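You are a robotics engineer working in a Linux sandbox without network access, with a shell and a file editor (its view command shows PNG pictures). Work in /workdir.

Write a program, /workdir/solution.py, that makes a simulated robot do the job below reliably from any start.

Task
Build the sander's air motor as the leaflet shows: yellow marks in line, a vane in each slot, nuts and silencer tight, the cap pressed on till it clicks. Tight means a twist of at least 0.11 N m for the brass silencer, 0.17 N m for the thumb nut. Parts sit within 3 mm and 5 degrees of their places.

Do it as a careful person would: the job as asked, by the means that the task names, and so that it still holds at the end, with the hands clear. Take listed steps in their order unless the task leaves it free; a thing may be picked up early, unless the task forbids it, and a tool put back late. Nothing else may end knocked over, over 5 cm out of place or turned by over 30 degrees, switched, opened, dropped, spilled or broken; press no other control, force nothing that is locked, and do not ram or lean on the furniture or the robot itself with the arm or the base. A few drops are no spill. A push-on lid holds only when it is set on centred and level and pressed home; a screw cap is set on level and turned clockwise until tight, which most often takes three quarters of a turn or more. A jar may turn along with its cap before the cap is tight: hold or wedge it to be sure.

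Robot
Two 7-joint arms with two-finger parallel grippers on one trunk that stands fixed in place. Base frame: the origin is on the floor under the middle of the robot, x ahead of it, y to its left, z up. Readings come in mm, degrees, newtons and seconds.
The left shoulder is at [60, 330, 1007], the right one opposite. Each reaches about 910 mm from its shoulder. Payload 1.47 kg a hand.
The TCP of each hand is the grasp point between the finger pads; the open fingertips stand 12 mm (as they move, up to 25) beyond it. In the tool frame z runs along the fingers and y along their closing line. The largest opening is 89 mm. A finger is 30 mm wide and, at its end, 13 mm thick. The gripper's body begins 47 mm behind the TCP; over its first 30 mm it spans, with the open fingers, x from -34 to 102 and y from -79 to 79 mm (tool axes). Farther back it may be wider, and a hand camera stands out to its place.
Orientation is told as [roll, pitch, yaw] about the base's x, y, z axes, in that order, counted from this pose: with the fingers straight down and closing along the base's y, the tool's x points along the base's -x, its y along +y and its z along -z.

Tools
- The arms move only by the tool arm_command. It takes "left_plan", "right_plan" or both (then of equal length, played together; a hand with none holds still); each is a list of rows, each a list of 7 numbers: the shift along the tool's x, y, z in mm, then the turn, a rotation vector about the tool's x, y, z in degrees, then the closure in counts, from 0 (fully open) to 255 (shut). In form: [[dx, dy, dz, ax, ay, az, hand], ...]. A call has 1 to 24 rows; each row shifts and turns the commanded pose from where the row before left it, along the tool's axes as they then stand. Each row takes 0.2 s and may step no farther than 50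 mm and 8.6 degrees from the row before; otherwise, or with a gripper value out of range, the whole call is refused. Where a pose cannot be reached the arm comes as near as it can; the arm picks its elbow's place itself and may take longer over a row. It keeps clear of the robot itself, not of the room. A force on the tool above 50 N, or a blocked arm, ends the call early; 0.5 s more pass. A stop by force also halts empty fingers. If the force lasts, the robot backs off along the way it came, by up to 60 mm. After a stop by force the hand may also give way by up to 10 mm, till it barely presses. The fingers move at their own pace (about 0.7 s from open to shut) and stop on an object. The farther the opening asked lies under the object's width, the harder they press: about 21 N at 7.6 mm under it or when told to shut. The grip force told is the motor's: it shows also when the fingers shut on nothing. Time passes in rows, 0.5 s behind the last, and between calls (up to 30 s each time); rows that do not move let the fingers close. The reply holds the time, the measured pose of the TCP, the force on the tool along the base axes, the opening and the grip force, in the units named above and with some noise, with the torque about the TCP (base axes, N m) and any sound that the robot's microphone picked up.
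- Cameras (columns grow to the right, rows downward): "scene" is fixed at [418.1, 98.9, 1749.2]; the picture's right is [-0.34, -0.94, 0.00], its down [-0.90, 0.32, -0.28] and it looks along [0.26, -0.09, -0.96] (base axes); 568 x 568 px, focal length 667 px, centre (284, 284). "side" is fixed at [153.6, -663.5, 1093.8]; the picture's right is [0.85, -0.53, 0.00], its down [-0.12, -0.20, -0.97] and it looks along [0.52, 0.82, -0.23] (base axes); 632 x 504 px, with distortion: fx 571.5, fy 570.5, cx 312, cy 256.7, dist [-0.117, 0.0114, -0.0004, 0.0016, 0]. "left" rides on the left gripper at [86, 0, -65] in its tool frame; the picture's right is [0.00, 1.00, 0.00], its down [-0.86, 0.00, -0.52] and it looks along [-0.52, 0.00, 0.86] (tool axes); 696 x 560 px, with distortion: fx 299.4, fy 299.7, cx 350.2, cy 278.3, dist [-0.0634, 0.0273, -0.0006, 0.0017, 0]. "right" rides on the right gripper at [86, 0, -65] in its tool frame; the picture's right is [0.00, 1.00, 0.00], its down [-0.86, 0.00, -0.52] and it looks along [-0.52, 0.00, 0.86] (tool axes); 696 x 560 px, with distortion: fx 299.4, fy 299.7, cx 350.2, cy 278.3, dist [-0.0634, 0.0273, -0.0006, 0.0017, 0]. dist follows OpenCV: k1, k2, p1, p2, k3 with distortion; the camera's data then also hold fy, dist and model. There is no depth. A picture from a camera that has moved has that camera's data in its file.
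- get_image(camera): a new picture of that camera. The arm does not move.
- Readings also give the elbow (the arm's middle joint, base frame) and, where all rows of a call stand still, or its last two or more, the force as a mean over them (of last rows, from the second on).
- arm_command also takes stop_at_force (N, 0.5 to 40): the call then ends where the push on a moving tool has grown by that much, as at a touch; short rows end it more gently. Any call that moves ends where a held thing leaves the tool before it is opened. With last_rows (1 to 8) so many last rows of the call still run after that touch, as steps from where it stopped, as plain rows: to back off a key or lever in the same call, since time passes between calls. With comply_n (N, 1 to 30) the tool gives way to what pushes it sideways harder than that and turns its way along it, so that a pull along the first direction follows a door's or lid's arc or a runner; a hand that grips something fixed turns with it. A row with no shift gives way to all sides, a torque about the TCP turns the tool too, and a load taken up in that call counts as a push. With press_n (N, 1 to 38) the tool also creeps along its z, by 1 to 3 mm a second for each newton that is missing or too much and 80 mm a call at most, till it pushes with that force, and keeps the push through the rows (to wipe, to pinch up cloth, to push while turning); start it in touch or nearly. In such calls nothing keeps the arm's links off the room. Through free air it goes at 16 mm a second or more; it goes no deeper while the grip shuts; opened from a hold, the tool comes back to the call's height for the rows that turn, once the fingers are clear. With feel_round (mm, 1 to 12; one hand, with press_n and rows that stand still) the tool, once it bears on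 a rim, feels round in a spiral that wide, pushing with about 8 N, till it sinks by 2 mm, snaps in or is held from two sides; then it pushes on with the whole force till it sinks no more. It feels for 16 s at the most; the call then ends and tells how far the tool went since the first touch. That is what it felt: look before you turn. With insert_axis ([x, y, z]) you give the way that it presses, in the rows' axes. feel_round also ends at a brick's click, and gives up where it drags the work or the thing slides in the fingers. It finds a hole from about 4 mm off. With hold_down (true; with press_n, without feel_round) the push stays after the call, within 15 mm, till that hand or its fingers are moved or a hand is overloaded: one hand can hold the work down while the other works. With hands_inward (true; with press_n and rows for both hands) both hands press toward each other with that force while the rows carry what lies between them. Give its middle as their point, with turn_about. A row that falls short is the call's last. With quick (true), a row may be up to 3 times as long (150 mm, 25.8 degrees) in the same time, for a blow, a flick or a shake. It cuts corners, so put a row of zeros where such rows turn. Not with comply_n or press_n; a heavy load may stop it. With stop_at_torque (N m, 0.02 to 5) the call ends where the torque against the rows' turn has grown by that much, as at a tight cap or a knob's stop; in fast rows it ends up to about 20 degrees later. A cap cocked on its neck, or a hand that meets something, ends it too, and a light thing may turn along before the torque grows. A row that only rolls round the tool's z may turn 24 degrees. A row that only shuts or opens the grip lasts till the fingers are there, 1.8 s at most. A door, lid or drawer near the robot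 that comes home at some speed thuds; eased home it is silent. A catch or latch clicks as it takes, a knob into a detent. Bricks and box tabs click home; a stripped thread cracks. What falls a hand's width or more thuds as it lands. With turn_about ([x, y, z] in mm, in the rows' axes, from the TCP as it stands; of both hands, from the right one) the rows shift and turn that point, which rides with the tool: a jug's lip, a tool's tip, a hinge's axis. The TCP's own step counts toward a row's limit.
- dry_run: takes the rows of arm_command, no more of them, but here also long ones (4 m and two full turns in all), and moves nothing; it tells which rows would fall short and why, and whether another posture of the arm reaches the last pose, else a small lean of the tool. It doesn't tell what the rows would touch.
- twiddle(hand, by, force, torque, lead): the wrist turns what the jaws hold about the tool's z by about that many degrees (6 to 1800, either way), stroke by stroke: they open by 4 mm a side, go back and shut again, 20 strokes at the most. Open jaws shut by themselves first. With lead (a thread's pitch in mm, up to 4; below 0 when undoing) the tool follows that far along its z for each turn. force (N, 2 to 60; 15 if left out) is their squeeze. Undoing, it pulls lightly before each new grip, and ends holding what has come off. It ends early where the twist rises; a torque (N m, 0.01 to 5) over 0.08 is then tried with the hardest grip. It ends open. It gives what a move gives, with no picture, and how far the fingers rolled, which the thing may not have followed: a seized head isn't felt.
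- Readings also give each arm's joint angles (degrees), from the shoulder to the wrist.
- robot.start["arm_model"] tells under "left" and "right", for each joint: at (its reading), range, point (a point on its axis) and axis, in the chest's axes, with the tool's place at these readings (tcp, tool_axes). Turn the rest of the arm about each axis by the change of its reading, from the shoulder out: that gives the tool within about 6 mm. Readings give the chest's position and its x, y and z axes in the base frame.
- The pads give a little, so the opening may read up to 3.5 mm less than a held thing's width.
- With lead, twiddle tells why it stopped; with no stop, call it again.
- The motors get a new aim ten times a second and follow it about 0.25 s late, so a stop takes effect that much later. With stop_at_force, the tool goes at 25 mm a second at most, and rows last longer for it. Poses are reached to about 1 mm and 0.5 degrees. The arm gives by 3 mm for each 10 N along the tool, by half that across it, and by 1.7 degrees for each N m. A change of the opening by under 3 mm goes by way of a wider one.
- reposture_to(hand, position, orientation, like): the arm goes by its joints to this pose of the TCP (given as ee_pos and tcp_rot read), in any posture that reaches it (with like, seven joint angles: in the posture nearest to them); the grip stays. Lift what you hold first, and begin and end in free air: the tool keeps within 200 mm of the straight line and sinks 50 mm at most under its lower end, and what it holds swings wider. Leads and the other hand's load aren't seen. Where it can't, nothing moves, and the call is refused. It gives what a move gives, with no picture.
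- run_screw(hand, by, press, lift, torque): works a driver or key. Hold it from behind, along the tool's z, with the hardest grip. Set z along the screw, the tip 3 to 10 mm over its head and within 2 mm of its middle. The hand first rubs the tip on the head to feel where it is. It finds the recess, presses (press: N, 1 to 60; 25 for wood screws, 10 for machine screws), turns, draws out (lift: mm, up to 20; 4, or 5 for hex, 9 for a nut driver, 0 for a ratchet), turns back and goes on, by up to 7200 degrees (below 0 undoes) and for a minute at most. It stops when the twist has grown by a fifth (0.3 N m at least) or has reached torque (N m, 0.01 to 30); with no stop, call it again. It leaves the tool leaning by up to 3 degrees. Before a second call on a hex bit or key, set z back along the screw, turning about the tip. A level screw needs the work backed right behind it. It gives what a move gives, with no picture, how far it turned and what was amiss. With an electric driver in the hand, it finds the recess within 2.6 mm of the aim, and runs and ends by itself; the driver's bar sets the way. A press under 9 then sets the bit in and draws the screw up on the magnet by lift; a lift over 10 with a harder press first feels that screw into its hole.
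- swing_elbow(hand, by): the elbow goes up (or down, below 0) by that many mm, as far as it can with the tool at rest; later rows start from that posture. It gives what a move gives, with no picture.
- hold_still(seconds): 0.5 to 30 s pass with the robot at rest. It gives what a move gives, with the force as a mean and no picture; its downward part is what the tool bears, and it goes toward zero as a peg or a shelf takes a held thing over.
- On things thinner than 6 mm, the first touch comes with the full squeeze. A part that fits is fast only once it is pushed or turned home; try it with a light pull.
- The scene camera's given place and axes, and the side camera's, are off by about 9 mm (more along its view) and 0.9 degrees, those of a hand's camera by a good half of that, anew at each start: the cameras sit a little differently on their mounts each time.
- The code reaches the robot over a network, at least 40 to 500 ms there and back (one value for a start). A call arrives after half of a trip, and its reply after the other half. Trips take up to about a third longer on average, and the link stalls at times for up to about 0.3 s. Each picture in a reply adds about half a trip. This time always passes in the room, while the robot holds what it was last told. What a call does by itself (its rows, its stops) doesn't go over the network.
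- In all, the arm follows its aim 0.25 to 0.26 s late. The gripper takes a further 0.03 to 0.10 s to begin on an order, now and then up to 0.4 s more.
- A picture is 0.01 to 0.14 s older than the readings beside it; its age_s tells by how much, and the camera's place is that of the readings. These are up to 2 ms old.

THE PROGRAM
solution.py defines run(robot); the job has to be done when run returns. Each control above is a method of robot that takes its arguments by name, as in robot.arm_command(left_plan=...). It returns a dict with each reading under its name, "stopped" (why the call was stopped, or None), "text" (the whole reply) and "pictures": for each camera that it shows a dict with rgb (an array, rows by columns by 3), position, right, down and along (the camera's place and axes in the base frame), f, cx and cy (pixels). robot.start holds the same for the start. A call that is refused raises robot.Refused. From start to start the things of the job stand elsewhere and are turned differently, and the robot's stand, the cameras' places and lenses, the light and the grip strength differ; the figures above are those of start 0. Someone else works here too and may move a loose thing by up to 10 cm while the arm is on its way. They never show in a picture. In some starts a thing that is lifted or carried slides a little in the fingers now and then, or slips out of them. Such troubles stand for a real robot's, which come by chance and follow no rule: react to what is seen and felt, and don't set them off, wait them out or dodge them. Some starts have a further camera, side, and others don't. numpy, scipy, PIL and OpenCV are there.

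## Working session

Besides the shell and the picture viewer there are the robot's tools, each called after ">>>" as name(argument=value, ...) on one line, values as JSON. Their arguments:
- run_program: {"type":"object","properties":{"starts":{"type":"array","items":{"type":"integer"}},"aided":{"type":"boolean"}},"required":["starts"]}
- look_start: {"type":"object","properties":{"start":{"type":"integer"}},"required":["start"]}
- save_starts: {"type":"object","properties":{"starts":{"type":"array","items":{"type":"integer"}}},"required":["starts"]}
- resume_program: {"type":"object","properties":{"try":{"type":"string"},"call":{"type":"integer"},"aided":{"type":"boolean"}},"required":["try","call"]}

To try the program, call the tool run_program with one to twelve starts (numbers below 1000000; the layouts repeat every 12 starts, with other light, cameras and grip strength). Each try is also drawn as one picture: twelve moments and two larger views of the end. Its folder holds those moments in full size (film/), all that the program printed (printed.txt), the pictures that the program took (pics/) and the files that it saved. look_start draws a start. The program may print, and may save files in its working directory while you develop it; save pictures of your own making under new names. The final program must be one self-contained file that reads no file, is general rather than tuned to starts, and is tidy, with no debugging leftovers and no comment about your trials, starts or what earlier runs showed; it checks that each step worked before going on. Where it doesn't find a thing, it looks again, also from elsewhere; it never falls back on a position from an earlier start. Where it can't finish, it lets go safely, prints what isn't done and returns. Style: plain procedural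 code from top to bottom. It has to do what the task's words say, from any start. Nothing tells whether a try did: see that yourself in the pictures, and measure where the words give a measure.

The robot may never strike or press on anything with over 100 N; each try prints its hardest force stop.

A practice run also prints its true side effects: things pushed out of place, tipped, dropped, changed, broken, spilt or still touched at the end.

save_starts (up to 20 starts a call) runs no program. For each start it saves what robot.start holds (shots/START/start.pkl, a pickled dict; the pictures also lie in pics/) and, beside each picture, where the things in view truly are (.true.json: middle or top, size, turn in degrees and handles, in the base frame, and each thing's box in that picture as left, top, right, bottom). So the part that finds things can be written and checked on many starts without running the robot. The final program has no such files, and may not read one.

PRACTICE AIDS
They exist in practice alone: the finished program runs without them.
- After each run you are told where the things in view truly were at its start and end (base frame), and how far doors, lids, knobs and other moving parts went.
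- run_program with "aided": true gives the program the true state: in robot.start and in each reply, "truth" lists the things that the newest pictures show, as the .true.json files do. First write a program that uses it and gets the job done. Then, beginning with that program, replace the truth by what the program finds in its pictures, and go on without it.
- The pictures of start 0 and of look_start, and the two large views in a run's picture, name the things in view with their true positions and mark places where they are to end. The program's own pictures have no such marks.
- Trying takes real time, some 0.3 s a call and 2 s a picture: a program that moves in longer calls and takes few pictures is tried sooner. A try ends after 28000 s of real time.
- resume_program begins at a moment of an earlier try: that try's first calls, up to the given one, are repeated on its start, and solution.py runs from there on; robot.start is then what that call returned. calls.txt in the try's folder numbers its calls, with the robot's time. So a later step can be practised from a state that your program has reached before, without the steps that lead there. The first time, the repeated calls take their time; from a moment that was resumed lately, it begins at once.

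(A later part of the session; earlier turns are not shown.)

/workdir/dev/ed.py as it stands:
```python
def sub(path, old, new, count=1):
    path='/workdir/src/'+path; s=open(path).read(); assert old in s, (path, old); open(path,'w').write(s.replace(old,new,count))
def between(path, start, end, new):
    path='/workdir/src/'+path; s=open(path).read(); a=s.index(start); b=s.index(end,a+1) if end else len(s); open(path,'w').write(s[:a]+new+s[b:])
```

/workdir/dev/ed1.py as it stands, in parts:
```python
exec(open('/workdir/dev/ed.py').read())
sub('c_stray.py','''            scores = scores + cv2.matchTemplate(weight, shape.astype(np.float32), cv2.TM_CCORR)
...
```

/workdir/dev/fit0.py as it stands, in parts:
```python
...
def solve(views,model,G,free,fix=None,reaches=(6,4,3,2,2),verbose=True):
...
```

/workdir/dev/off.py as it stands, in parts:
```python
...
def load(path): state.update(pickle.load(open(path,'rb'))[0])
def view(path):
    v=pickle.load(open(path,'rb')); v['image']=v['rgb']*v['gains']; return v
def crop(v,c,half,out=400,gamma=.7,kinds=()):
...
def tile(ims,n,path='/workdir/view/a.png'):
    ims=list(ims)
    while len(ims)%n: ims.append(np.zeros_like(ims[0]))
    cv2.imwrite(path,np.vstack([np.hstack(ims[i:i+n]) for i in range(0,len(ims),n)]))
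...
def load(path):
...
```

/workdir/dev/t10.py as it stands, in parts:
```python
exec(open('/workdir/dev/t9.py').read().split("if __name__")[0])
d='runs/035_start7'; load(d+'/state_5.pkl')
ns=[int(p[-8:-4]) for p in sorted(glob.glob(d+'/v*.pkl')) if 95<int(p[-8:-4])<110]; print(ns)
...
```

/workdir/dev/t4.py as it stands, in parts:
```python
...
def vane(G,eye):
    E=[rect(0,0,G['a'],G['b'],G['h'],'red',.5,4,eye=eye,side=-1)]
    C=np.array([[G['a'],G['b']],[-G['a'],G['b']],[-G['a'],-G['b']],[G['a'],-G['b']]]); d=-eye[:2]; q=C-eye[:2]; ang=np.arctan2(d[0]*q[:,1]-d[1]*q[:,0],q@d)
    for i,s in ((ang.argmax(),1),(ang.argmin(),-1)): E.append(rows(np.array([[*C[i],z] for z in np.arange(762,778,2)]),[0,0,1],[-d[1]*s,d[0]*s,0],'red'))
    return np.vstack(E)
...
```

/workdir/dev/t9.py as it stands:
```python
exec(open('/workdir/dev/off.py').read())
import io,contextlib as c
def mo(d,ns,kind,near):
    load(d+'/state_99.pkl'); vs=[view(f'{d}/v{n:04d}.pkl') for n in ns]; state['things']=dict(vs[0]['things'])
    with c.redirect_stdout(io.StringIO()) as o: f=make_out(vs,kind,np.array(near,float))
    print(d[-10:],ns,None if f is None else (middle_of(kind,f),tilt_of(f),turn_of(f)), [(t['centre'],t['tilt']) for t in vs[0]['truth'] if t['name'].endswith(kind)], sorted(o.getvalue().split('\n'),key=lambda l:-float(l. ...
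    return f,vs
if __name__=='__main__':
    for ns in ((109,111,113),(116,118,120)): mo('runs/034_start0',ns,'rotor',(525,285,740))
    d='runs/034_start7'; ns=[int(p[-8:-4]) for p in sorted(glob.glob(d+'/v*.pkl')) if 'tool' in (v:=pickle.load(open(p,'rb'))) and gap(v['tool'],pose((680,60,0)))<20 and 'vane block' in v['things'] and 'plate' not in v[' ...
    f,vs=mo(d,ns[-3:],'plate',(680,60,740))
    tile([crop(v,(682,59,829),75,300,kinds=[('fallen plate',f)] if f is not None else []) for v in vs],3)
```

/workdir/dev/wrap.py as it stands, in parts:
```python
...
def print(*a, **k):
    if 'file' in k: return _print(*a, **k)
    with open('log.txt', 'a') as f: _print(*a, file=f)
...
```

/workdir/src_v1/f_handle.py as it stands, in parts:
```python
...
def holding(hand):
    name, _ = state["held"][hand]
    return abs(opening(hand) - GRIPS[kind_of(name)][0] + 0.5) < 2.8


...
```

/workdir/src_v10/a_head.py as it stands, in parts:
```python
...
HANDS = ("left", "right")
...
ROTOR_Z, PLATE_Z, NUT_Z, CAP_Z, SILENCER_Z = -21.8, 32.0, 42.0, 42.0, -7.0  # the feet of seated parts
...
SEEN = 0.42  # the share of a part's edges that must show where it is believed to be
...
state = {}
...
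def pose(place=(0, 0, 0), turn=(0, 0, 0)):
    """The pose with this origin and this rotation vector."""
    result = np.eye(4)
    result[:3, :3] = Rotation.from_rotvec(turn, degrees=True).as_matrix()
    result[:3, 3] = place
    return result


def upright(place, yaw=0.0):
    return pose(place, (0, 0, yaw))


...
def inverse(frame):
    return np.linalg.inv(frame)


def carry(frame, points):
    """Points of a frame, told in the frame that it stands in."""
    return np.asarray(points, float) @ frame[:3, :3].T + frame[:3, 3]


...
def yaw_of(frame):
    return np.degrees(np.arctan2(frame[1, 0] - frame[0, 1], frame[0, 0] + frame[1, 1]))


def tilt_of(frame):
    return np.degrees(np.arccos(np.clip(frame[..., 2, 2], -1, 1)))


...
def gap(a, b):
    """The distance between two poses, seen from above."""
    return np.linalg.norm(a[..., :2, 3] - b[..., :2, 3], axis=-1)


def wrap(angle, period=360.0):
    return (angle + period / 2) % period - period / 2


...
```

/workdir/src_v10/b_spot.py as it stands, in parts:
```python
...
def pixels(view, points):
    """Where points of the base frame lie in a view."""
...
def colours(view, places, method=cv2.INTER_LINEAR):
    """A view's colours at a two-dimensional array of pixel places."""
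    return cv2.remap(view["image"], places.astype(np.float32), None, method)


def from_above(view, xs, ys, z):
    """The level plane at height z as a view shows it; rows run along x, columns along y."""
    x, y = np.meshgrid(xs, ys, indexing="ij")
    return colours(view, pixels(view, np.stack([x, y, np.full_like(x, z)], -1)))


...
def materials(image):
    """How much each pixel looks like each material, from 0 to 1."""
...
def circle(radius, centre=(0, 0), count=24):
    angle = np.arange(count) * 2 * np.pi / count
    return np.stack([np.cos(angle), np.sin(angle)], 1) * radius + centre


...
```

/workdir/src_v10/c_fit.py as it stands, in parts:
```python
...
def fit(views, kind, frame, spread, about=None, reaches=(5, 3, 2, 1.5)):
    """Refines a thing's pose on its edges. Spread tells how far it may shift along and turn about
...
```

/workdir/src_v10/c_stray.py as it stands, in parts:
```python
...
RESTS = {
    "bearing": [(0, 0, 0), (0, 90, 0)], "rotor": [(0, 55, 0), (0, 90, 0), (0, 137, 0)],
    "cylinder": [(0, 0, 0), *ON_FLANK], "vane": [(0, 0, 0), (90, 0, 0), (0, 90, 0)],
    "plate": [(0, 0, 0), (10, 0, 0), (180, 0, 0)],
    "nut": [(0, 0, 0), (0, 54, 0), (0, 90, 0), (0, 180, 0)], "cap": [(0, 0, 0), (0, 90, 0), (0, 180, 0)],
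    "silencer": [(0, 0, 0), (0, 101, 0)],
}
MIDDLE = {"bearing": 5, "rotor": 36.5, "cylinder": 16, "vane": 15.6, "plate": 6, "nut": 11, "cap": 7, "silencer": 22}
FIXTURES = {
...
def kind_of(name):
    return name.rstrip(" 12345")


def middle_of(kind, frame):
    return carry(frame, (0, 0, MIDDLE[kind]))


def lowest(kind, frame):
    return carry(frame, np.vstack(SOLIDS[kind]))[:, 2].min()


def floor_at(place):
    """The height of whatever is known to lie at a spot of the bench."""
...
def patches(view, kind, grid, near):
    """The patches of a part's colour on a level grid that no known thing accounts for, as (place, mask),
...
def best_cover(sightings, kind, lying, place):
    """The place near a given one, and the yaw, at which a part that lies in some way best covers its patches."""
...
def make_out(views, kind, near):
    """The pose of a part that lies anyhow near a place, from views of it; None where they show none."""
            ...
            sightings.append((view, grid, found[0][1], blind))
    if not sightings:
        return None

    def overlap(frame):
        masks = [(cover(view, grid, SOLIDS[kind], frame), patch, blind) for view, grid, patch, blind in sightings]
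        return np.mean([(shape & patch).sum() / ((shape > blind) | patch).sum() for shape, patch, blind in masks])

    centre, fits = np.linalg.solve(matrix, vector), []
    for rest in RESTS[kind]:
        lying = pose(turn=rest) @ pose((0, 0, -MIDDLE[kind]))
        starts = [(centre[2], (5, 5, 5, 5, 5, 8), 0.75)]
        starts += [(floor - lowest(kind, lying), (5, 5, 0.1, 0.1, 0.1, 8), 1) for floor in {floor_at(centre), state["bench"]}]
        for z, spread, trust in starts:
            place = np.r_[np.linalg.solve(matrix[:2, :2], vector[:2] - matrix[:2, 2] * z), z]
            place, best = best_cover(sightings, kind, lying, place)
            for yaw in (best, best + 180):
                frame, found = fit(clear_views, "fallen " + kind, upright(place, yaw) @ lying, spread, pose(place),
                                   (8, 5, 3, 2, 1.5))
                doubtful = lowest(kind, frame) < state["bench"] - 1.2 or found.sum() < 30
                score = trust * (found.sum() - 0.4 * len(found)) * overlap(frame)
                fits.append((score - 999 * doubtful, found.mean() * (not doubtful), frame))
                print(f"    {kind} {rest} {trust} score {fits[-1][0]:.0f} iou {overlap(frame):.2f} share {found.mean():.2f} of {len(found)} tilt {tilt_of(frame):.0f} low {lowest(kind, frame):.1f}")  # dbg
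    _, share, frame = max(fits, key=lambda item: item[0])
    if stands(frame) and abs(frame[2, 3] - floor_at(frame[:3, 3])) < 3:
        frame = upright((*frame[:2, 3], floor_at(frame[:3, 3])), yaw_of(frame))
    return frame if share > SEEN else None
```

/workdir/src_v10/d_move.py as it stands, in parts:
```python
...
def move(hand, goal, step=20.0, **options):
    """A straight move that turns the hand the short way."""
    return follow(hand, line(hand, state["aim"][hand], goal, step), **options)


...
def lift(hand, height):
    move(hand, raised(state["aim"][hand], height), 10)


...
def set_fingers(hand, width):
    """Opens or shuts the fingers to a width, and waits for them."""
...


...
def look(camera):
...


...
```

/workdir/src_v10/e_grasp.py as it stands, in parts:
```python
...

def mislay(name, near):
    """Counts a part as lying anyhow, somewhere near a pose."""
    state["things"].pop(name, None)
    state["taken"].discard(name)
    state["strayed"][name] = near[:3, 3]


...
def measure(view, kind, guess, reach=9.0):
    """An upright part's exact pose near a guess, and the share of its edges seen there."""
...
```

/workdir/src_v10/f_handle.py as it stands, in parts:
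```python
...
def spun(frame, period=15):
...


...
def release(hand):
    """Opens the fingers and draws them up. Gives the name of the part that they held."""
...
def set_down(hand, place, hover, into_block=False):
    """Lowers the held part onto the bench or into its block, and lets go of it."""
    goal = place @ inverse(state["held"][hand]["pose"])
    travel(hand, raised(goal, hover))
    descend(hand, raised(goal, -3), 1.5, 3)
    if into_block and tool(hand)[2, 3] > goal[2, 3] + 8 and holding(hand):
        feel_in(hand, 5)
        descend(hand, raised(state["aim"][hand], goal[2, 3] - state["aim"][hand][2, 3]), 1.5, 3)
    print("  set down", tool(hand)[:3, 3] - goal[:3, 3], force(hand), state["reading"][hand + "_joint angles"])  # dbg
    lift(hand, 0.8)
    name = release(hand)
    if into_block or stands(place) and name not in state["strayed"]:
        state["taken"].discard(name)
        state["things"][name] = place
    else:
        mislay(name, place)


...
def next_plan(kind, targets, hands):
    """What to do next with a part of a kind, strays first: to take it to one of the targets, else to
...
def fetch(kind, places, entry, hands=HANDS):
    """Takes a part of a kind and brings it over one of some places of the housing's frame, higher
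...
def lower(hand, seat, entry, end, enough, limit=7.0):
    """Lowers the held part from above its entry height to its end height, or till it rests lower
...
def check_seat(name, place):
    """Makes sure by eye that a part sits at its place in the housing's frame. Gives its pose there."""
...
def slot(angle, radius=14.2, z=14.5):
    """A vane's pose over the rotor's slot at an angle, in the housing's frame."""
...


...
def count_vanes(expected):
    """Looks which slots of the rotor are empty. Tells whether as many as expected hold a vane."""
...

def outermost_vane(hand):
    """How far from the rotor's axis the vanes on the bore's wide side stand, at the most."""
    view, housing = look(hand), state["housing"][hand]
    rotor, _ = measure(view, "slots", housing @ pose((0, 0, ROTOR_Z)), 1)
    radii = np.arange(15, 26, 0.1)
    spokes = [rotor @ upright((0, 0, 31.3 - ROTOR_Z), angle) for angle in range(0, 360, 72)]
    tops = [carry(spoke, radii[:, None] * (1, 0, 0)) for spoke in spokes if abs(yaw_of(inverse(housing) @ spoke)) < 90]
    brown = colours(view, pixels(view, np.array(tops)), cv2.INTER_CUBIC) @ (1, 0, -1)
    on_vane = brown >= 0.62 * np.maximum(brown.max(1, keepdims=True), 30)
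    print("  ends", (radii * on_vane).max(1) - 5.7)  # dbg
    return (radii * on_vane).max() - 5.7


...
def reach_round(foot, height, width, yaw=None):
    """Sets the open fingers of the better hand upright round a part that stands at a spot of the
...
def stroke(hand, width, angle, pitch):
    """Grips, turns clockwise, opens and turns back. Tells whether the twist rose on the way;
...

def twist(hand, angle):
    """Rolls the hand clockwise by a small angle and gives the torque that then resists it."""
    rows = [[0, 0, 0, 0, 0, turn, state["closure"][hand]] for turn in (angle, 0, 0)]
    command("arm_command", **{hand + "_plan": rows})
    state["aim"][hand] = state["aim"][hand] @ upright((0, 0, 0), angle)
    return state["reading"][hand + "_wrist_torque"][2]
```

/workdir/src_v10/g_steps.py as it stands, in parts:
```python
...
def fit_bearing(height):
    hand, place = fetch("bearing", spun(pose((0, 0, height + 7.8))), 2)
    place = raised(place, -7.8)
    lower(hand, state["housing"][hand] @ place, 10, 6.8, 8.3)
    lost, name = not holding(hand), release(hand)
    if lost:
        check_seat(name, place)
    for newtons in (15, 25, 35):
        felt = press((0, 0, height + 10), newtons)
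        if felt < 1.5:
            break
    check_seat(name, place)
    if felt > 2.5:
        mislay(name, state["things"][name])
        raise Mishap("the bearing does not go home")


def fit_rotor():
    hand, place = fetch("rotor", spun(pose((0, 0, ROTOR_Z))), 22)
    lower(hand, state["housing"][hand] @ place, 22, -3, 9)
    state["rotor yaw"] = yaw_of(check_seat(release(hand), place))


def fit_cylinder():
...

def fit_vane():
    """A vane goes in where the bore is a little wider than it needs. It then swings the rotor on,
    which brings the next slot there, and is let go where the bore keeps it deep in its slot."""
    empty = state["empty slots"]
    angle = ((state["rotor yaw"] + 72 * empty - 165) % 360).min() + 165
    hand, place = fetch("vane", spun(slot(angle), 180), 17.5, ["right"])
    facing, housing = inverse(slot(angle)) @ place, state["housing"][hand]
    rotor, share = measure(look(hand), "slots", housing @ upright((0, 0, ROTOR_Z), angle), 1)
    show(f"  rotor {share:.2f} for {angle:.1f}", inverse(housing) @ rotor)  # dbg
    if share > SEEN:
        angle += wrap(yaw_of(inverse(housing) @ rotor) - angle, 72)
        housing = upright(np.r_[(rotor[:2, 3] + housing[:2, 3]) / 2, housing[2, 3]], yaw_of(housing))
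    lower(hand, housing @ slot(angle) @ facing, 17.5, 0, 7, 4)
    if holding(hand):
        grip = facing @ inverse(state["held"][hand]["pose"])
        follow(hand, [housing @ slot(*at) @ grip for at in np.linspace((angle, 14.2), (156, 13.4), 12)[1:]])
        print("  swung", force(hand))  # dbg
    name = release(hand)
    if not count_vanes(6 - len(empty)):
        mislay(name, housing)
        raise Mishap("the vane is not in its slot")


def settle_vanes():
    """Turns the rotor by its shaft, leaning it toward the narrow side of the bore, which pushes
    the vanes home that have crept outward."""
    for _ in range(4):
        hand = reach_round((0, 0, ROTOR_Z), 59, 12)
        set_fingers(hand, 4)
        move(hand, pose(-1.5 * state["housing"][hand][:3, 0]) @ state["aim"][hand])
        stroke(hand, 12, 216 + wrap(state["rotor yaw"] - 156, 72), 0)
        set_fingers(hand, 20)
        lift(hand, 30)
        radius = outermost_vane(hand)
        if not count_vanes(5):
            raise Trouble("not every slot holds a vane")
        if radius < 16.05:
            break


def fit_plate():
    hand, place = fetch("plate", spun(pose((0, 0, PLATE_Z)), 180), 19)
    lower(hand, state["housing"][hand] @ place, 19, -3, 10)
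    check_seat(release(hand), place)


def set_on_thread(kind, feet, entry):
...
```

View /workdir/view/a.png

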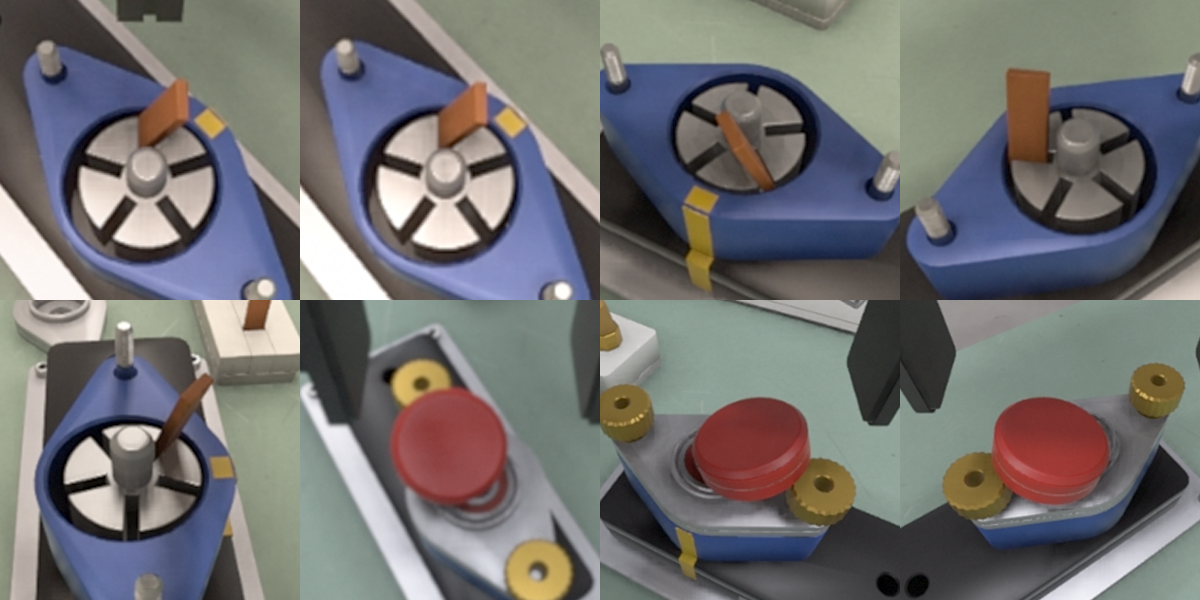

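```bash
cd /workdir; export OMP_NUM_THREADS=1; cat dev/ev.py; cat > dev/t11.py <<'E'
exec(open('/workdir/dev/t9.py').read().split("if __name__")[0])
import io,contextlib as c
def mo2(d,ns,kind,near,drop=()):
    load(d+'/state_99.pkl'); vs=[view(f'{d}/v{n:04d}.pkl') for n in ns]; state['things']={k:v for k,v in vs[0]['things'].items() if k not in drop}
    t0=time.time()
    with c.redirect_stdout(io.StringIO()) as o: f=make_out(vs,kind,np.array(near,float))
    tr=min([t for t in vs[0]['truth'] if t['name'].endswith(kind)],key=lambda t:np.linalg.norm(np.array(t['centre'])[:2]-near[:2]))
    print(d[-10:],ns,None if f is None else (middle_of(kind,f),round(tilt_of(f))), (tr['centre'],tr['tilt']), sorted(o.getvalue().split('\n'),key=lambda l:-float(l.split('score')[1].split()[0]) if l else 1e9)[0], round(time.time()-t0,1))
    return f,vs
if __name__=='__main__':
    f,vs=mo2('runs/035_start7',(104,106,108),'vane',(680,60,778),('vane 5',))
    ims=[crop(v,(675,55,812),45,300,kinds=[('fallen vane',f)] if f is not None else []) for v in vs]
    for ns in ((340,343,345),(349,351,353),(358,360,362),(364,366,368),(370,372,374)):
        f,vs=mo2('runs/035_start10',ns,'cap',(680,60,820),('cap',))
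    ims+=[crop(v,(684,46,835),50,300,kinds=[('fallen cap',f)] if f is not None else []) for v in vs]
    tile(ims,6)
E
python3 dev/t11.py
```

```text
# ev.py new|old : make_out on the dataset
exec(open('/workdir/dev/off.py').read())
if sys.argv[1]=='old': exec(''.join(open(f).read() for f in sorted(glob.glob('/workdir/src_v6/[a-y]_*.py'))))
_p=print; print=lambda *a,**k:None
res=[]
for i,(d,fs,kind,near,c,tilt) in enumerate(pickle.load(open('/workdir/dev/ds.pkl','rb'))):
    load(d+'/state_1.pkl'); vs=[view(f) for f in fs]; state['things']=dict(vs[0]['things']); t=time.time()
    T=make_out(vs,kind,near)
    if T is None: res.append((i,kind,None,None,time.time()-t)); continue
    mid=carry(T,(0,0,dict(bearing=5,rotor=34,cylinder=16,vane=15.7,plate=7.5,nut=9,cap=7,silencer=21)[kind]))
    dt=abs(tilt_of(T)-tilt)
    if kind in ('vane','bearing','cylinder'): dt=min(dt,abs(180-tilt_of(T)-tilt))
    res.append((i,kind,np.linalg.norm(mid-c),dt,time.time()-t))
pickle.dump(res,open(f'/tmp/ev_{sys.argv[1]}.pkl','wb'))
_p(sys.argv[1],'n',len(res),'good',sum(r[2] is not None and r[2]<3 and r[3]<10 for r in res),'none',[r[:2] for r in res if r[2] is None],'bad',[(r[0],r[1],round(r[2],1),round(r[3])) for r in res if r[2] is not None and not(r[2]<3 and r[3]<10)],'time',round(np.mean([r[4] for r in res]),1))
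035_start7 (104, 106, 108) None ([667.0, 52.0, 821.0], 19)     vane (0, 90, 0) 0.75 score 1 iou 0.42 share 0.42 of 174 tilt 94 low 822.9 2.3
35_start10 (340, 343, 345) (array([684.25,  45.83, 840.14]), 3) ([684.0, 46.0, 839.0], 18)     cap (0, 0, 0) 0.75 score 18 iou 0.81 share 0.57 of 180 tilt 3 low 832.6 3.9
35_start10 (349, 351, 353) (array([683.03,  45.91, 843.61]), 7) ([684.0, 46.0, 839.0], 18)     cap (0, 0, 0) 0.75 score 10 iou 0.69 share 0.51 of 180 tilt 7 low 834.4 3.1
35_start10 (358, 360, 362) (array([684.66,  45.92, 839.79]), 3) ([684.0, 46.0, 839.0], 18)     cap (0, 0, 0) 0.75 score 5 iou 0.63 share 0.46 of 180 tilt 3 low 832.0 3.0
35_start10 (364, 366, 368) (array([684.34,  46.35, 837.72]), 17) ([684.0, 46.0, 839.0], 18)     cap (0, 0, 0) 0.75 score 63 iou 0.88 share 0.93 of 180 tilt 17 low 825.1 2.9
35_start10 (370, 372, 374) (array([684.44,  45.75, 840.64]), 2) ([684.0, 46.0, 839.0], 18)     cap (0, 0, 0) 0.75 score 21 iou 0.77 share 0.60 of 180 tilt 2 low 833.2 3.0
```

```bash
cd /workdir; export OMP_NUM_THREADS=1; cat dev/ed.py; awk '/CHAOS late drop cap/{f=1} f' runs/035_start10/log.txt | grep -v "^    cap" | cut -c1-200 | head -60; python3 - <<'E'
import re
p='/workdir/src/c_stray.py'; s=open(p).read()
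a=s.index("    centre, fits = np.linalg.solve(matrix, vector), []")
b=s.index("    _, share, frame = max(fits")
s=s[:a]+'''    centre, fits = np.linalg.solve(matrix, vector), []
    propped = [(turn, None) for turn in RESTS[kind] + ASKEW]
    for turn, floor in propped + [(turn, z) for turn in RESTS[kind] for z in {floor_at(centre), state["bench"]}]:
        lying = pose(turn=turn) @ pose((0, 0, -MIDDLE[kind]))
        z, spread, trust = centre[2], (5, 5, 5, 5, 5, 8), 0.75
        if floor is not None:
            z, spread, trust = floor - lowest(kind, lying), (5, 5, 0.1, 0.1, 0.1, 8), 1
        place = np.r_[np.linalg.solve(matrix[:2, :2], vector[:2] - matrix[:2, 2] * z), z]
        place, best = best_cover(sightings, kind, lying, place)
        for yaw in (best, best + 180):
            frame, found = fit(clear_views, "fallen " + kind, upright(place, yaw) @ lying, spread, pose(place),
                               (8, 5, 3, 2, 1.5))
            doubtful = lowest(kind, frame) < state["bench"] - 1.2 or found.sum() < 30
            score = trust * (found.sum() - 0.4 * len(found)) * overlap(frame)
            fits.append((score - 999 * doubtful, found.mean() * (not doubtful), frame))
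            print(f"    {kind} {turn} {trust} score {fits[-1][0]:.0f} iou {overlap(frame):.2f} share {found.mean():.2f} of {len(found)} tilt {tilt_of(frame):.0f} low {lowest(kind, frame):.1f}")  # dbg
'''+s[b:]
s=s.replace('''MIDDLE = {"bearing"''','''ASKEW = [(20, 0, 0), (0, 20, 0)]  # on top of other things, any part may also stand like this
MIDDLE = {"bearing"''')
open(p,'w').write(s)
E
python3 dev/t11.py; python3 dev/ev.py new
```

```text
def sub(path, old, new, count=1):
    path='/workdir/src/'+path; s=open(path).read(); assert old in s, (path, old); open(path,'w').write(s.replace(old,new,count))
def between(path, start, end, new):
    path='/workdir/src/'+path; s=open(path).read(); a=s.index(start); b=s.index(end,a+1) if end else len(s); open(path,'w').write(s[:a]+new+s[b:])
  CHAOS late drop cap [10. -9.] [-4.  3. -9.]
  TRUE 336 cap [  2.8 -13.5 -38.7] tool [-17.1   9.2  36.2] tilt 18 w 0.1
  TRUE 337 cap [  2.8 -13.5 -38.7] tool [-17.1   9.2  36.2] tilt 18 w 0.1
  cap seated 0.00 [-1.87 -1.23  0.  ] [0. 0. 0.]
  cap seated 0.16 [ 2.17 -3.85  0.  ] [0. 0. 0.]
  cap seated 0.27 [-5.19 -1.59  0.  ] [ 0.  0. -0.]
  cap seated 0.18 [-3.53 -4.54  0.  ] [0. 0. 0.]
cap: the cap does not sit at its place; trying again
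  survey rotor block [776.1 239.1 739.8] [ 0.   0.  -2.7]
  survey vane block [ 557.63 -187.66  739.8 ] [  0.    0.  -13.7]
  swing elbow [60.6, 56.4, -58.1, 74.9, 52.3, 62.7, 85.4]
  -> [37.4, 41.9, -17.5, 77.9, 14.8, 50.3, 102.3] [-1.08  0.42 -0.25]
  examined cap tilt 3 middle [684.76  45.97 839.89] [684.42  46.22 832.9 ] [  -3.2    3.6 -157.2]
  cap seen 0.30 off 0.9 [684.27  47.13 832.94] [  -3.2    3.6 -157.2]
cap: the cap could not be gripped; trying again
  survey rotor block [776.   239.25 739.8 ] [ 0.   0.  -2.6]
  survey vane block [ 557.63 -187.66  739.8 ] [  0.    0.  -13.7]
  examined cap tilt 1 middle [684.39  45.65 840.34] [684.49  45.59 833.34] [ -1.3   0.7 175.7]
  cap seen 0.39 off 1.3 [684.81  46.86 833.34] [ -1.3   0.7 175.7]
cap: the cap could not be gripped; trying again
  survey rotor block [776.1 239.1 739.8] [ 0.   0.  -2.7]
  survey vane block [ 557.63 -187.66  739.8 ] [  0.    0.  -13.7]
  examined cap tilt 1 middle [684.41  46.04 840.95] [684.44  45.89 833.95] [   0.1   -1.9 -168.6]
  cap seen 0.32 off 0.5 [684.71  46.28 833.94] [   0.1   -1.9 -168.6]
cap: the cap could not be gripped; trying again
  survey rotor block [776.1 239.1 739.8] [ 0.   0.  -2.7]
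  survey vane block [ 557.63 -187.66  739.8 ] [  0.    0.  -13.7]
  examined cap tilt 3 middle [684.3   46.26 841.1 ] [684.64  46.16 834.11] [-0.9 -2.8 -1.1]
  cap seen 0.34 off 0.2 [684.48  45.98 834.09] [-0.9 -2.8 -1.1]
cap: the cap could not be gripped; trying again
  survey rotor block [776.   239.25 739.8 ] [ 0.   0.  -2.6]
  survey vane block [ 557.63 -187.66  739.8 ] [  0.    0.  -13.8]
  examined cap tilt 1 middle [684.34  46.   840.79] [684.42  45.87 833.79] [-1.1 -0.6 13.5]
  cap seen 0.36 off 0.6 [684.78  46.38 833.78] [-1.1 -0.6 13.5]
cap: the cap could not be gripped; trying again
  survey rotor block [776.1 239.1 739.8] [ 0.   0.  -2.8]
  survey vane block [ 557.63 -187.66  739.8 ] [  0.    0.  -13.7]
  examined cap tilt 0 middle [684.25  45.92 840.91] [684.22  45.89 833.91] [  -0.4   -0.3 -153.7]
  cap seen 0.36 off 0.7 [684.52  46.5  833.91] [  -0.4   -0.3 -153.7]
cap: the cap could not be gripped; trying again
  survey rotor block [776.1 239.1 739.8] [ 0.   0.  -2.7]
  survey vane block [ 557.63 -187.66  739.8 ] [  0.    0.  -13.7]
  examined cap tilt 2 middle [684.25  45.98 840.56] [684.16  45.82 833.56] [  -1.3   -1.8 -169.4]
  cap seen 0.30 off 0.5 [684.56  46.15 833.55] [  -1.3   -1.8 -169.4]
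Traceback (most recent call last):
  File "solution.py", line 2109, in persist
    _persist(title, step, *a)
    ~~~~~~~~^^^^^^^^^^^^^^^^^
  File "solution.py", line 2022, in persist
    return step(*arguments)
  File "solution.py", line 1960, in fit_cap
    hand, place = fetch("cap", spun(pose((0, 0, CAP_Z + 1))), 6)
                  ~~~~~^^^^^^^^^^^^^^^^^^^^^^^^^^^^^^^^^^^^^^^^^
  File "solution.py", line 1624, in fetch
    plan = sight(plan)
  File "solution.py", line 1469, in sight
    miss(name)
    ~~~~^^^^^^
  File "solution.py", line 1353, in miss
    raise Mishap(f"the {kind_of(name)} could not be gripped")
035_start7 (104, 106, 108) (array([664.67,  55.57, 833.38]), 18) ([667.0, 52.0, 821.0], 19)     vane (20, 0, 0) 0.75 score 4 iou 0.33 share 0.49 of 174 tilt 18 low 817.7 2.5
35_start10 (340, 343, 345) (array([684.43,  46.22, 838.24]), 18) ([684.0, 46.0, 839.0], 18)     cap (20, 0, 0) 0.75 score 69 iou 0.92 share 0.96 of 180 tilt 17 low 825.4 4.0
35_start10 (349, 351, 353) (array([683.56,  46.2 , 842.04]), 22) ([684.0, 46.0, 839.0], 18)     cap (20, 0, 0) 0.75 score 20 iou 0.78 share 0.59 of 180 tilt 22 low 827.8 3.9
35_start10 (358, 360, 362) (array([684.36,  46.25, 837.79]), 17) ([684.0, 46.0, 839.0], 18)     cap (0, 20, 0) 0.75 score 49 iou 0.72 share 0.90 of 180 tilt 17 low 824.9 3.7
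35_start10 (364, 366, 368) (array([684.38,  46.34, 837.78]), 17) ([684.0, 46.0, 839.0], 18)     cap (20, 0, 0) 0.75 score 65 iou 0.88 share 0.95 of 180 tilt 17 low 825.0 3.3
35_start10 (370, 372, 374) (array([684.44,  45.75, 840.64]), 2) ([684.0, 46.0, 839.0], 18)     cap (0, 0, 0) 0.75 score 21 iou 0.77 share 0.60 of 180 tilt 2 low 833.2 3.8
new n 134 good 119 none [(105, 'vane')] bad [(110, 'vane', np.float64(11.5), 0), (111, 'vane', np.float64(11.5), 0), (112, 'vane', np.float64(11.5), 0), (113, 'vane', np.float64(7.8), 17), (114, 'vane', np.float64(11.5), 0), (115, 'vane', np.float64(11.5), 0), (116, 'vane', np.float64(11.5), 0), (121, 'vane', np.float64(11.6), 0), (122, 'vane', np.float64(11.6), 0), (123, 'vane', np.float64(11.6), 0), (124, 'vane', np.float64(11.6), 0), (125, 'vane', np.float64(11.6), 0), (126, 'vane', np.float64(11.6), 0), (127, 'vane', np.float64(11.6), 0)] time 3.7
```

```bash
cd /workdir; export OMP_NUM_THREADS=1; cat > dev/t12.py <<'E'
exec(open('/workdir/dev/t11.py').read().split("if __name__")[0])
d='runs/035_start7'; load(d+'/state_5.pkl'); vs=[view(f'{d}/v{n:04d}.pkl') for n in (104,106,108)]; state['things']={k:v for k,v in vs[0]['things'].items() if k!='vane 5'}
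print(list(state['things']), state['taken'])
near=np.array((680,60,778.)); grid=[np.arange(c - 110, c + 110, 0.7) for c in near[:2]] + [floor_at(near)]
print(grid[2])
f=make_out(vs,'vane',near)
ims=[]
for v in vs:
    found,blind=patches(v,'vane',grid,near); im=np.clip(from_above(v,*grid),0,255).astype('u1')[...,::-1].copy()
    im[blind>0]//=2
    for p,m in found: im[cv2.morphologyEx(m,cv2.MORPH_GRADIENT,np.ones((2,2),'u1'))>0]=(0,255,0)
    print([p for p,m in found]); ims.append(im[7:307,7:307])
ims+=[crop(v,(675,55,812),45,300,kinds=[('fallen vane',f)] if f is not None else []) for v in vs]
tile(ims,3)
E
python3 dev/t12.py | grep -v "0.0 of"
```

```text
Traceback (most recent call last):
  File "/workdir/dev/t12.py", line 1, in <module>
    exec(open('/workdir/dev/t11.py').read().split("if __name__")[0])
    ~~~~^^^^^^^^^^^^^^^^^^^^^^^^^^^^^^^^^^^^^^^^^^^^^^^^^^^^^^^^^^^^
  File "<string>", line 1
    exec(open('/workdir/dev/t9.py').read().split("
                                                 ^
SyntaxError: unterminated string literal (detected at line 1)
```

View /workdir/view/a.png

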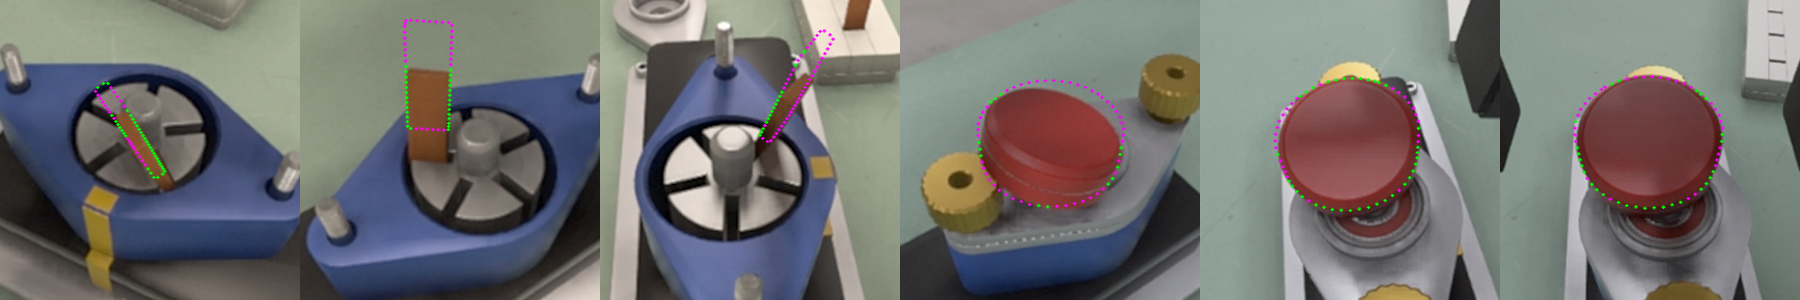

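```bash
cd /workdir; export OMP_NUM_THREADS=1; cat > dev/t12.py <<'E'
exec(open('/workdir/dev/off.py').read())
import io,contextlib as c
def mo2(d,ns,kind,near,drop):
    load(d+'/state_99.pkl'); vs=[view(f'{d}/v{n:04d}.pkl') for n in ns]; state['things']={k:v for k,v in vs[0]['things'].items() if not drop(k,v)}
    t0=time.time()
    with c.redirect_stdout(io.StringIO()) as o: f=make_out(vs,kind,np.array(near,float))
    tr=min([t for t in vs[0]['truth'] if t['name'].endswith(kind)],key=lambda t:np.linalg.norm(np.array(t['centre'])[:2]-near[:2]))
    print(d[-10:],ns,None if f is None else (middle_of(kind,f),round(tilt_of(f))), (tr['centre'],tr['tilt']), sorted(o.getvalue().split('\n'),key=lambda l:-float(l.split('score')[1].split()[0]) if l else 1e9)[0], round(time.time()-t0,1))
    return f,vs
H=pose((680,60,0))
f,vs=mo2('runs/035_start7',(104,106,108),'vane',(680,60,778),lambda k,v:kind_of(k) in('vane','bearing') and gap(v,H)<30)
if f is not None:
    state['things']['vane 5']=f; state['taken'].discard('vane 5'); state['strayed']['vane 5']=f[:3,3]
    p=next_plan('vane',state['things']['housing']@np.array(spun(slot(228),180)),['right']); print({k:p[k] for k in ('cost','hand','name','width')}, tilt_of(p['target']), p['target'][:3,3])
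for ns in ((340,343,345),(349,351,353),(358,360,362),(364,366,368),(370,372,374)):
    f,vs=mo2('runs/035_start10',ns,'cap',(680,60,820),lambda k,v:k=='cap' or kind_of(k) in('vane','bearing') and gap(v,H)<30 and v[2,3]<800)
    state['things']['cap']=f; state['taken'].discard('cap'); state['strayed']['cap']=f[:3,3]
    p=next_plan('cap',state['things']['housing']@np.array(spun(pose((0,0,CAP_Z+1)))),HANDS); print('   ',p and {k:p.get(k) for k in ('cost','hand','name','width')}, p and 'target' in p and p['target'][:3,3])
E
python3 dev/t12.py
```

```text
035_start7 (104, 106, 108) (array([665.69,  54.52, 828.84]), 17) ([667.0, 52.0, 821.0], 19)     vane (20, 0, 0) 0.75 score 10 iou 0.43 share 0.59 of 174 tilt 17 low 813.1 3.5
{'cost': np.float64(20.55672761282555), 'hand': 'left', 'name': 'vane 5', 'width': 11.8} 8.537736462515939e-07 [500.     5.   739.85]
35_start10 (340, 343, 345) (array([684.45,  46.25, 838.27]), 18) ([684.0, 46.0, 839.0], 18)     cap (0, 20, 0) 0.75 score 68 iou 0.92 share 0.95 of 180 tilt 18 low 825.3 5.2
    {'cost': np.float64(21.659631936273367), 'hand': 'left', 'name': 'cap', 'width': 44.8} [680.21  60.17 820.9 ]
35_start10 (349, 351, 353) (array([683.69,  46.1 , 842.15]), 21) ([684.0, 46.0, 839.0], 18)     cap (0, 20, 0) 0.75 score 20 iou 0.78 share 0.59 of 180 tilt 21 low 828.0 5.0
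    {'cost': np.float64(26.655233867147956), 'hand': 'left', 'name': 'cap', 'width': 44.8} [680.21  60.17 820.9 ]
35_start10 (358, 360, 362) (array([684.35,  46.25, 837.82]), 17) ([684.0, 46.0, 839.0], 18)     cap (0, 0, 0) 0.75 score 50 iou 0.72 share 0.91 of 180 tilt 17 low 825.0 5.1
    {'cost': np.float64(23.411935123501625), 'hand': 'left', 'name': 'cap', 'width': 44.8} [680.21  60.17 820.9 ]
35_start10 (364, 366, 368) (array([684.33,  46.34, 837.74]), 17) ([684.0, 46.0, 839.0], 18)     cap (0, 0, 0) 0.75 score 64 iou 0.89 share 0.93 of 180 tilt 17 low 825.1 5.1
    {'cost': np.float64(23.401630583314937), 'hand': 'left', 'name': 'cap', 'width': 44.8} [680.21  60.17 820.9 ]
35_start10 (370, 372, 374) (array([684.43,  45.79, 840.7 ]), 2) ([684.0, 46.0, 839.0], 18)     cap (0, 0, 0) 0.75 score 21 iou 0.76 share 0.61 of 180 tilt 2 low 833.3 5.1
    {'cost': np.float64(3.9263300039463602), 'hand': 'left', 'name': 'cap', 'width': 44.8} [680.21  60.17 820.9 ]
```

```bash
cd /workdir; export OMP_NUM_THREADS=1; cat > dev/t13.py <<'E'
exec(open('/workdir/dev/off.py').read())
def brown_astray(view, rotor):
    points = np.array([(*point, 31.3) for radius in np.arange(8, 30, 1.0) for point in circle(radius, count=int(6 * radius))])
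    angles = np.radians(wrap(np.degrees(np.arctan2(points[:, 1], points[:, 0])), 72))
    radii = np.linalg.norm(points[:, :2], axis=1)
    beside = (abs(radii * np.sin(angles)) > 4.5) & (radii < 19) | (radii > 28)
    return materials(colours(view, pixels(view, carry(rotor, points[beside])[None])))["brown"].sum()
def brown2(view, rotor):
    x, y = np.mgrid[-40:41, -40:41]
    radii, angles = np.hypot(x, y), np.radians(wrap(np.degrees(np.arctan2(y, x)), 72))
    beside = (abs(radii * np.sin(angles)) > 4.5) & (radii > 8) & (radii < 19) | (abs(radii - 29) < 1.5)
    return materials(colours(view, pixels(view, carry(rotor, np.stack([x, y, 0 * x + 31.3], -1)))))["brown"][beside].sum()
def total(view, rotor):
    x, y = np.mgrid[-40:41, -40:41]
    radii, angles = np.hypot(x, y), np.radians(wrap(np.degrees(np.arctan2(y, x)), 72))
    beside = (abs(radii * np.sin(angles)) > 4.5) & (radii > 8) & (radii < 40) | (radii>27)&(radii<40)
    return (materials(colours(view, pixels(view, carry(rotor, np.stack([x, y, 0 * x + 31.3], -1)))))["brown"][beside]>.8).sum()
for d in sorted(glob.glob('runs/031_*'))+sorted(glob.glob('runs/035_*'))+sorted(glob.glob('runs/034_*')):
    out=[]
    for p in sorted(glob.glob(d+'/v*.pkl')):
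        v=pickle.load(open(p,'rb'))
        if 'tool' not in v or v['held'] or 'cylinder' not in v['things'] or 'housing' not in v['things']: continue
        H=v['housing'].get(v['hand'])
        if H is None or gap(v['things']['cylinder'],H)>5 or 'plate' not in v['things'] or gap(v['things']['plate'],H)<50 or gap(v['tool'],H)>60: continue
        v['image']=v['rgb']*v['gains']
        best=max((measure(v,'slots',H@upright((0,0,ROTOR_Z),a),1) for a in (156,)),key=lambda r:r[1])
        if best[1]<SEEN: continue
        R=H@upright((0,0,0),yaw_of(inverse(H)@best[0]))
        out.append(f"{p[-7:-4]}:{brown2(v,R):.0f}/{total(v,R):.0f}")
    print(d[5:],*out[:14])
E
python3 dev/t13.py
```

```text
031_start112 082:3/0 083:3/0 100:2/0 116:2/0 133:2/0 149:2/0 165:2/0 166:2/0 176:6/0 177:6/0 178:6/0
031_start113 082:1/0 083:1/0 100:0/0 118:0/0 136:0/0 216:1/0 234:1/0 235:1/0 244:1/0 245:2/0 253:2/0 254:2/0 262:2/0 263:2/0
031_start114 306:10/0 307:9/0 324:5/1 340:2/0 356:2/0 432:3/0 448:1/1 449:1/0 459:7/0 460:6/0 468:6/0 469:6/0 470:7/1
031_start115 080:0/0 081:1/0 101:1/0 117:1/0 133:0/0 149:1/0 165:1/0 166:1/0 176:4/0 177:4/0 179:2/0 181:1/0 183:3/0 192:5/0
031_start116 109:1/0 110:1/0 127:2/0 143:2/0 159:2/0 176:2/0 193:2/0 194:2/0 204:3/0 205:3/0 213:3/0 214:3/0 215:2/0
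031_start117
031_start118 079:1/0 080:2/0 100:2/0 116:2/0 134:2/0 150:1/0 166:1/0 167:1/0 177:4/0 178:3/0 179:5/0
031_start119 079:1/0 080:1/0 097:0/0 113:1/0 129:1/0 145:0/0 161:1/0 162:1/0 172:6/0 173:5/0 175:2/0 177:1/0 179:6/0 189:5/0
031_start120 092:1/0 093:1/0 110:2/0 126:2/0 142:2/0 158:1/0 174:2/0 175:1/0 185:4/0 186:4/0 188:2/0 190:1/0 192:5/0 202:5/0
031_start121 079:2/0 080:2/0 097:2/0 113:2/0 129:1/0 145:1/0 161:1/0 162:1/0 172:4/0 173:6/0 174:5/0
031_start122 084:2/0 085:2/0 102:3/0 118:2/0 134:1/0 150:2/0 166:1/0 167:1/0 177:5/0 178:6/0 179:6/0
031_start123 079:0/0 080:0/0 097:0/0 114:0/0 130:1/0 146:0/0 162:1/0 163:1/0 172:3/0 173:3/0 181:4/0 182:3/0 183:3/0
035_start0 128:7/0 129:5/0 146:2/0 162:1/0 178:2/0 197:1/0 213:2/0 214:2/0 224:7/0 225:8/0 226:8/0
035_start10 081:1/0 082:0/0 099:4/1 115:3/1 131:1/0 147:1/0 163:2/0 164:3/0 174:6/0 175:6/0 176:7/0
035_start11 083:2/0 084:2/0 102:1/65 105:2/0 107:0/60 109:2/0 188:1/0 204:1/0 220:1/0 236:0/0 252:1/0 253:1/0 263:3/0 264:3/0
035_start2 082:1/0 083:1/0 100:1/0 113:2/0 116:7/0 118:1/0 120:3/2 173:1/0 189:2/0 205:1/0 221:1/0 222:1/0 232:6/0 233:6/0
035_start3 079:2/0 080:1/0 098:1/0 101:9/2 103:1/0 105:4/0 152:1/0 168:1/0 184:0/0 200:1/0 216:2/0 217:1/0 228:7/0 229:6/0
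035_start5 080:2/0 082:0/0 084:0/0 086:0/0 124:3/0 125:3/0 142:1/0 160:0/0 176:1/0 192:1/0 208:1/0 209:1/0 219:6/0 220:6/0
035_start7 082:0/0 083:0/0 101:42/106 104:10/3 106:106/369 108:16/48
035_start8
034_start0
034_start1 079:1/0 080:1/0 097:2/0 113:1/0 129:1/0 145:2/0 161:2/0 162:2/0 172:4/0 173:5/0 174:4/0
034_start10 091:1/0 092:1/0 109:1/0 125:3/0 141:3/0 157:1/0 173:2/0 174:1/0 184:7/0 185:8/0 193:6/0 194:6/0 195:6/0
034_start11 080:1/0 081:1/0 099:125/279 102:129/264 104:122/290 106:100/309 124:82/275
034_start4 085:0/0 086:1/0 103:1/0 119:1/0 135:2/0 154:1/0 170:1/0 171:1/0 182:5/0 183:5/0 184:5/0
034_start6 089:9/0 090:8/0 107:1/0 123:1/0 139:1/0 155:2/0 189:2/0 190:2/0 200:9/0 201:8/0 202:9/0
034_start7 085:0/0 086:0/0 104:103/293 120:111/281 136:114/274 152:113/281 168:118/276 171:101/285 173:137/288 175:69/249 179:102/293 181:130/280 183:81/283 185:75/255
034_start9 099:3/0 100:3/0 118:93/186 134:109/263 206:97/272 222:99/274 238:99/274 241:92/281 243:114/295 245:88/281 250:92/277 252:118/285 254:95/271 309:1/0
```

```bash
cd /workdir; export OMP_NUM_THREADS=1; python3 - <<'E'
exec(open('/workdir/dev/ed.py').read())
sub('f_handle.py','''def outermost_vane(hand):''','''def vane_on_top(hand):
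    """Tells whether a vane lies on the rotor or sticks out of it, by the brown that shows off the slots."""
    view, rotor = look(hand), state["housing"][hand] @ upright((0, 0, 31.3), state["rotor yaw"])
    x, y = np.mgrid[-40:41, -40:41]
    radii, angles = np.hypot(x, y), np.radians(wrap(np.degrees(np.arctan2(y, x)), 72))
    off_slots = (radii < 40) & ((abs(radii * np.sin(angles)) > 4.5) | (radii > 27))
    brown = materials(colours(view, pixels(view, carry(rotor, np.stack([x, y, 0 * x], -1)))))["brown"]
    print("  brown on top", (brown[off_slots] > 0.8).sum())  # dbg
    return (brown[off_slots] > 0.8).sum() > 25


def outermost_vane(hand):''')
sub('f_handle.py','''def twist(hand, angle):''','''def turn_rotor(angle, lean=0.0):
    """Turns the rotor clockwise by its shaft, leaning that toward the narrow side of the bore. Gives the hand."""
    hand = reach_round((0, 0, ROTOR_Z), 59, 12)
    set_fingers(hand, 4)
    move(hand, pose(-lean * state["housing"][hand][:3, 0]) @ state["aim"][hand])
    stroke(hand, 12, angle, 0)
    set_fingers(hand, 20)
    lift(hand, 30)
    state["rotor yaw"] -= angle
    return hand


def twist(hand, angle):''')
between('g_steps.py','def fit_vane():','    hand, place = fetch("vane"','''def next_slot():
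    """The angle of the empty slot that is to get the next vane."""
    return ((state["rotor yaw"] + 72 * state["empty slots"] - 165) % 360).min() + 165


def fit_vane():
    """A vane goes in where the bore is a little wider than it needs. It then swings the rotor on,
    which brings the next slot there, and is let go where the bore keeps it deep in its slot."""
    fitted = 5 - len(state["empty slots"])
    if next_slot() > 250:
        turn_rotor(next_slot() - 228)
        count_vanes(fitted)
    angle = next_slot()
''')
sub('g_steps.py','''    name = release(hand)
    if not count_vanes(6 - len(empty)):
''','''    lost, name = not holding(hand), release(hand)
    if lost and vane_on_top(hand) or not count_vanes(fitted + 1):
''')
between('g_steps.py','def settle_vanes():','        if not count_vanes(5):','''def settle_vanes():
    """Turning the rotor past the narrow side of the bore pushes the vanes home that have crept outward."""
    for _ in range(4):
        radius = outermost_vane(turn_rotor(216 + wrap(state["rotor yaw"] - 156, 72), 1.5))
''')
sub('g_steps.py','''    state["rotor yaw"] = yaw_of(check_seat(release(hand), place))
''','''    state["rotor yaw"] = yaw_of(check_seat(release(hand), place))
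    forget("bearing")
''')
sub('g_steps.py','''    lower(hand, state["housing"][hand] @ place, 19, -3, 10)
    check_seat(release(hand), place)
''','''    lower(hand, state["housing"][hand] @ place, 19, -3, 10)
    check_seat(release(hand), place)
    forget("vane")
''')
sub('e_grasp.py','''def mislay(name, near):''','''def forget(kind):
    """Forgets the fitted parts of a kind, once others hide them."""
    for name in state["taken"]:
        if kind_of(name) == kind:
            state["things"].pop(name, None)


def mislay(name, near):''')
E
sed -n '/^def next_slot/,/^def fit_plate/p' src/g_steps.py; sed -n '/^def count_vanes/,/^def vane_on_top/p' src/f_handle.py
```

```text
def next_slot():
    """The angle of the empty slot that is to get the next vane."""
    return ((state["rotor yaw"] + 72 * state["empty slots"] - 165) % 360).min() + 165


def fit_vane():
    """A vane goes in where the bore is a little wider than it needs. It then swings the rotor on,
    which brings the next slot there, and is let go where the bore keeps it deep in its slot."""
    fitted = 5 - len(state["empty slots"])
    if next_slot() > 250:
        turn_rotor(next_slot() - 228)
        count_vanes(fitted)
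    angle = next_slot()
    hand, place = fetch("vane", spun(slot(angle), 180), 17.5, ["right"])
    facing, housing = inverse(slot(angle)) @ place, state["housing"][hand]
    rotor, share = measure(look(hand), "slots", housing @ upright((0, 0, ROTOR_Z), angle), 1)
    show(f"  rotor {share:.2f} for {angle:.1f}", inverse(housing) @ rotor)  # dbg
    if share > SEEN:
        angle += wrap(yaw_of(inverse(housing) @ rotor) - angle, 72)
        housing = upright(np.r_[(rotor[:2, 3] + housing[:2, 3]) / 2, housing[2, 3]], yaw_of(housing))
    lower(hand, housing @ slot(angle) @ facing, 17.5, 0, 7, 4)
    if holding(hand):
        grip = facing @ inverse(state["held"][hand]["pose"])
        follow(hand, [housing @ slot(*at) @ grip for at in np.linspace((angle, 14.2), (156, 13.4), 12)[1:]])
        print("  swung", force(hand))  # dbg
    lost, name = not holding(hand), release(hand)
    if lost and vane_on_top(hand) or not count_vanes(fitted + 1):
        mislay(name, housing)
        raise Mishap("the vane is not in its slot")


def settle_vanes():
    """Turning the rotor past the narrow side of the bore pushes the vanes home that have crept outward."""
    for _ in range(4):
        radius = outermost_vane(turn_rotor(216 + wrap(state["rotor yaw"] - 156, 72), 1.5))
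        if not count_vanes(5):
            raise Trouble("not every slot holds a vane")
        if radius < 16.05:
            break


def fit_plate():
def count_vanes(expected):
    """Looks which slots of the rotor are empty. Tells whether as many as expected hold a vane."""
    fill = np.zeros(5)
    for view, housing in views_of(pose()):
        rotor, share = measure(view, "slots", housing @ upright((0, 0, ROTOR_Z), state["rotor yaw"]), 1)
        if share < SEEN:
            continue
        state["rotor yaw"] = yaw_of(inverse(housing) @ rotor)
        angles = state["rotor yaw"] + 72 * np.arange(5)
        fill = np.maximum(fill, [slot_fill(view, housing @ slot(angle, 0, 0)) for angle in angles])
        print("  slots", round(share, 2), angles.round() % 360, fill)  # dbg
        state["empty slots"] = np.flatnonzero(fill < 0.4)
        taken = [name for name in state["taken"] if kind_of(name) == "vane"]
        for name, angle in zip(taken, angles[fill >= 0.4]):
            state["things"][name] = state["things"]["housing"] @ slot(angle, z=0.3)
        if len(state["empty slots"]) == 5 - expected:
            return True
    return False


def vane_on_top(hand):
```

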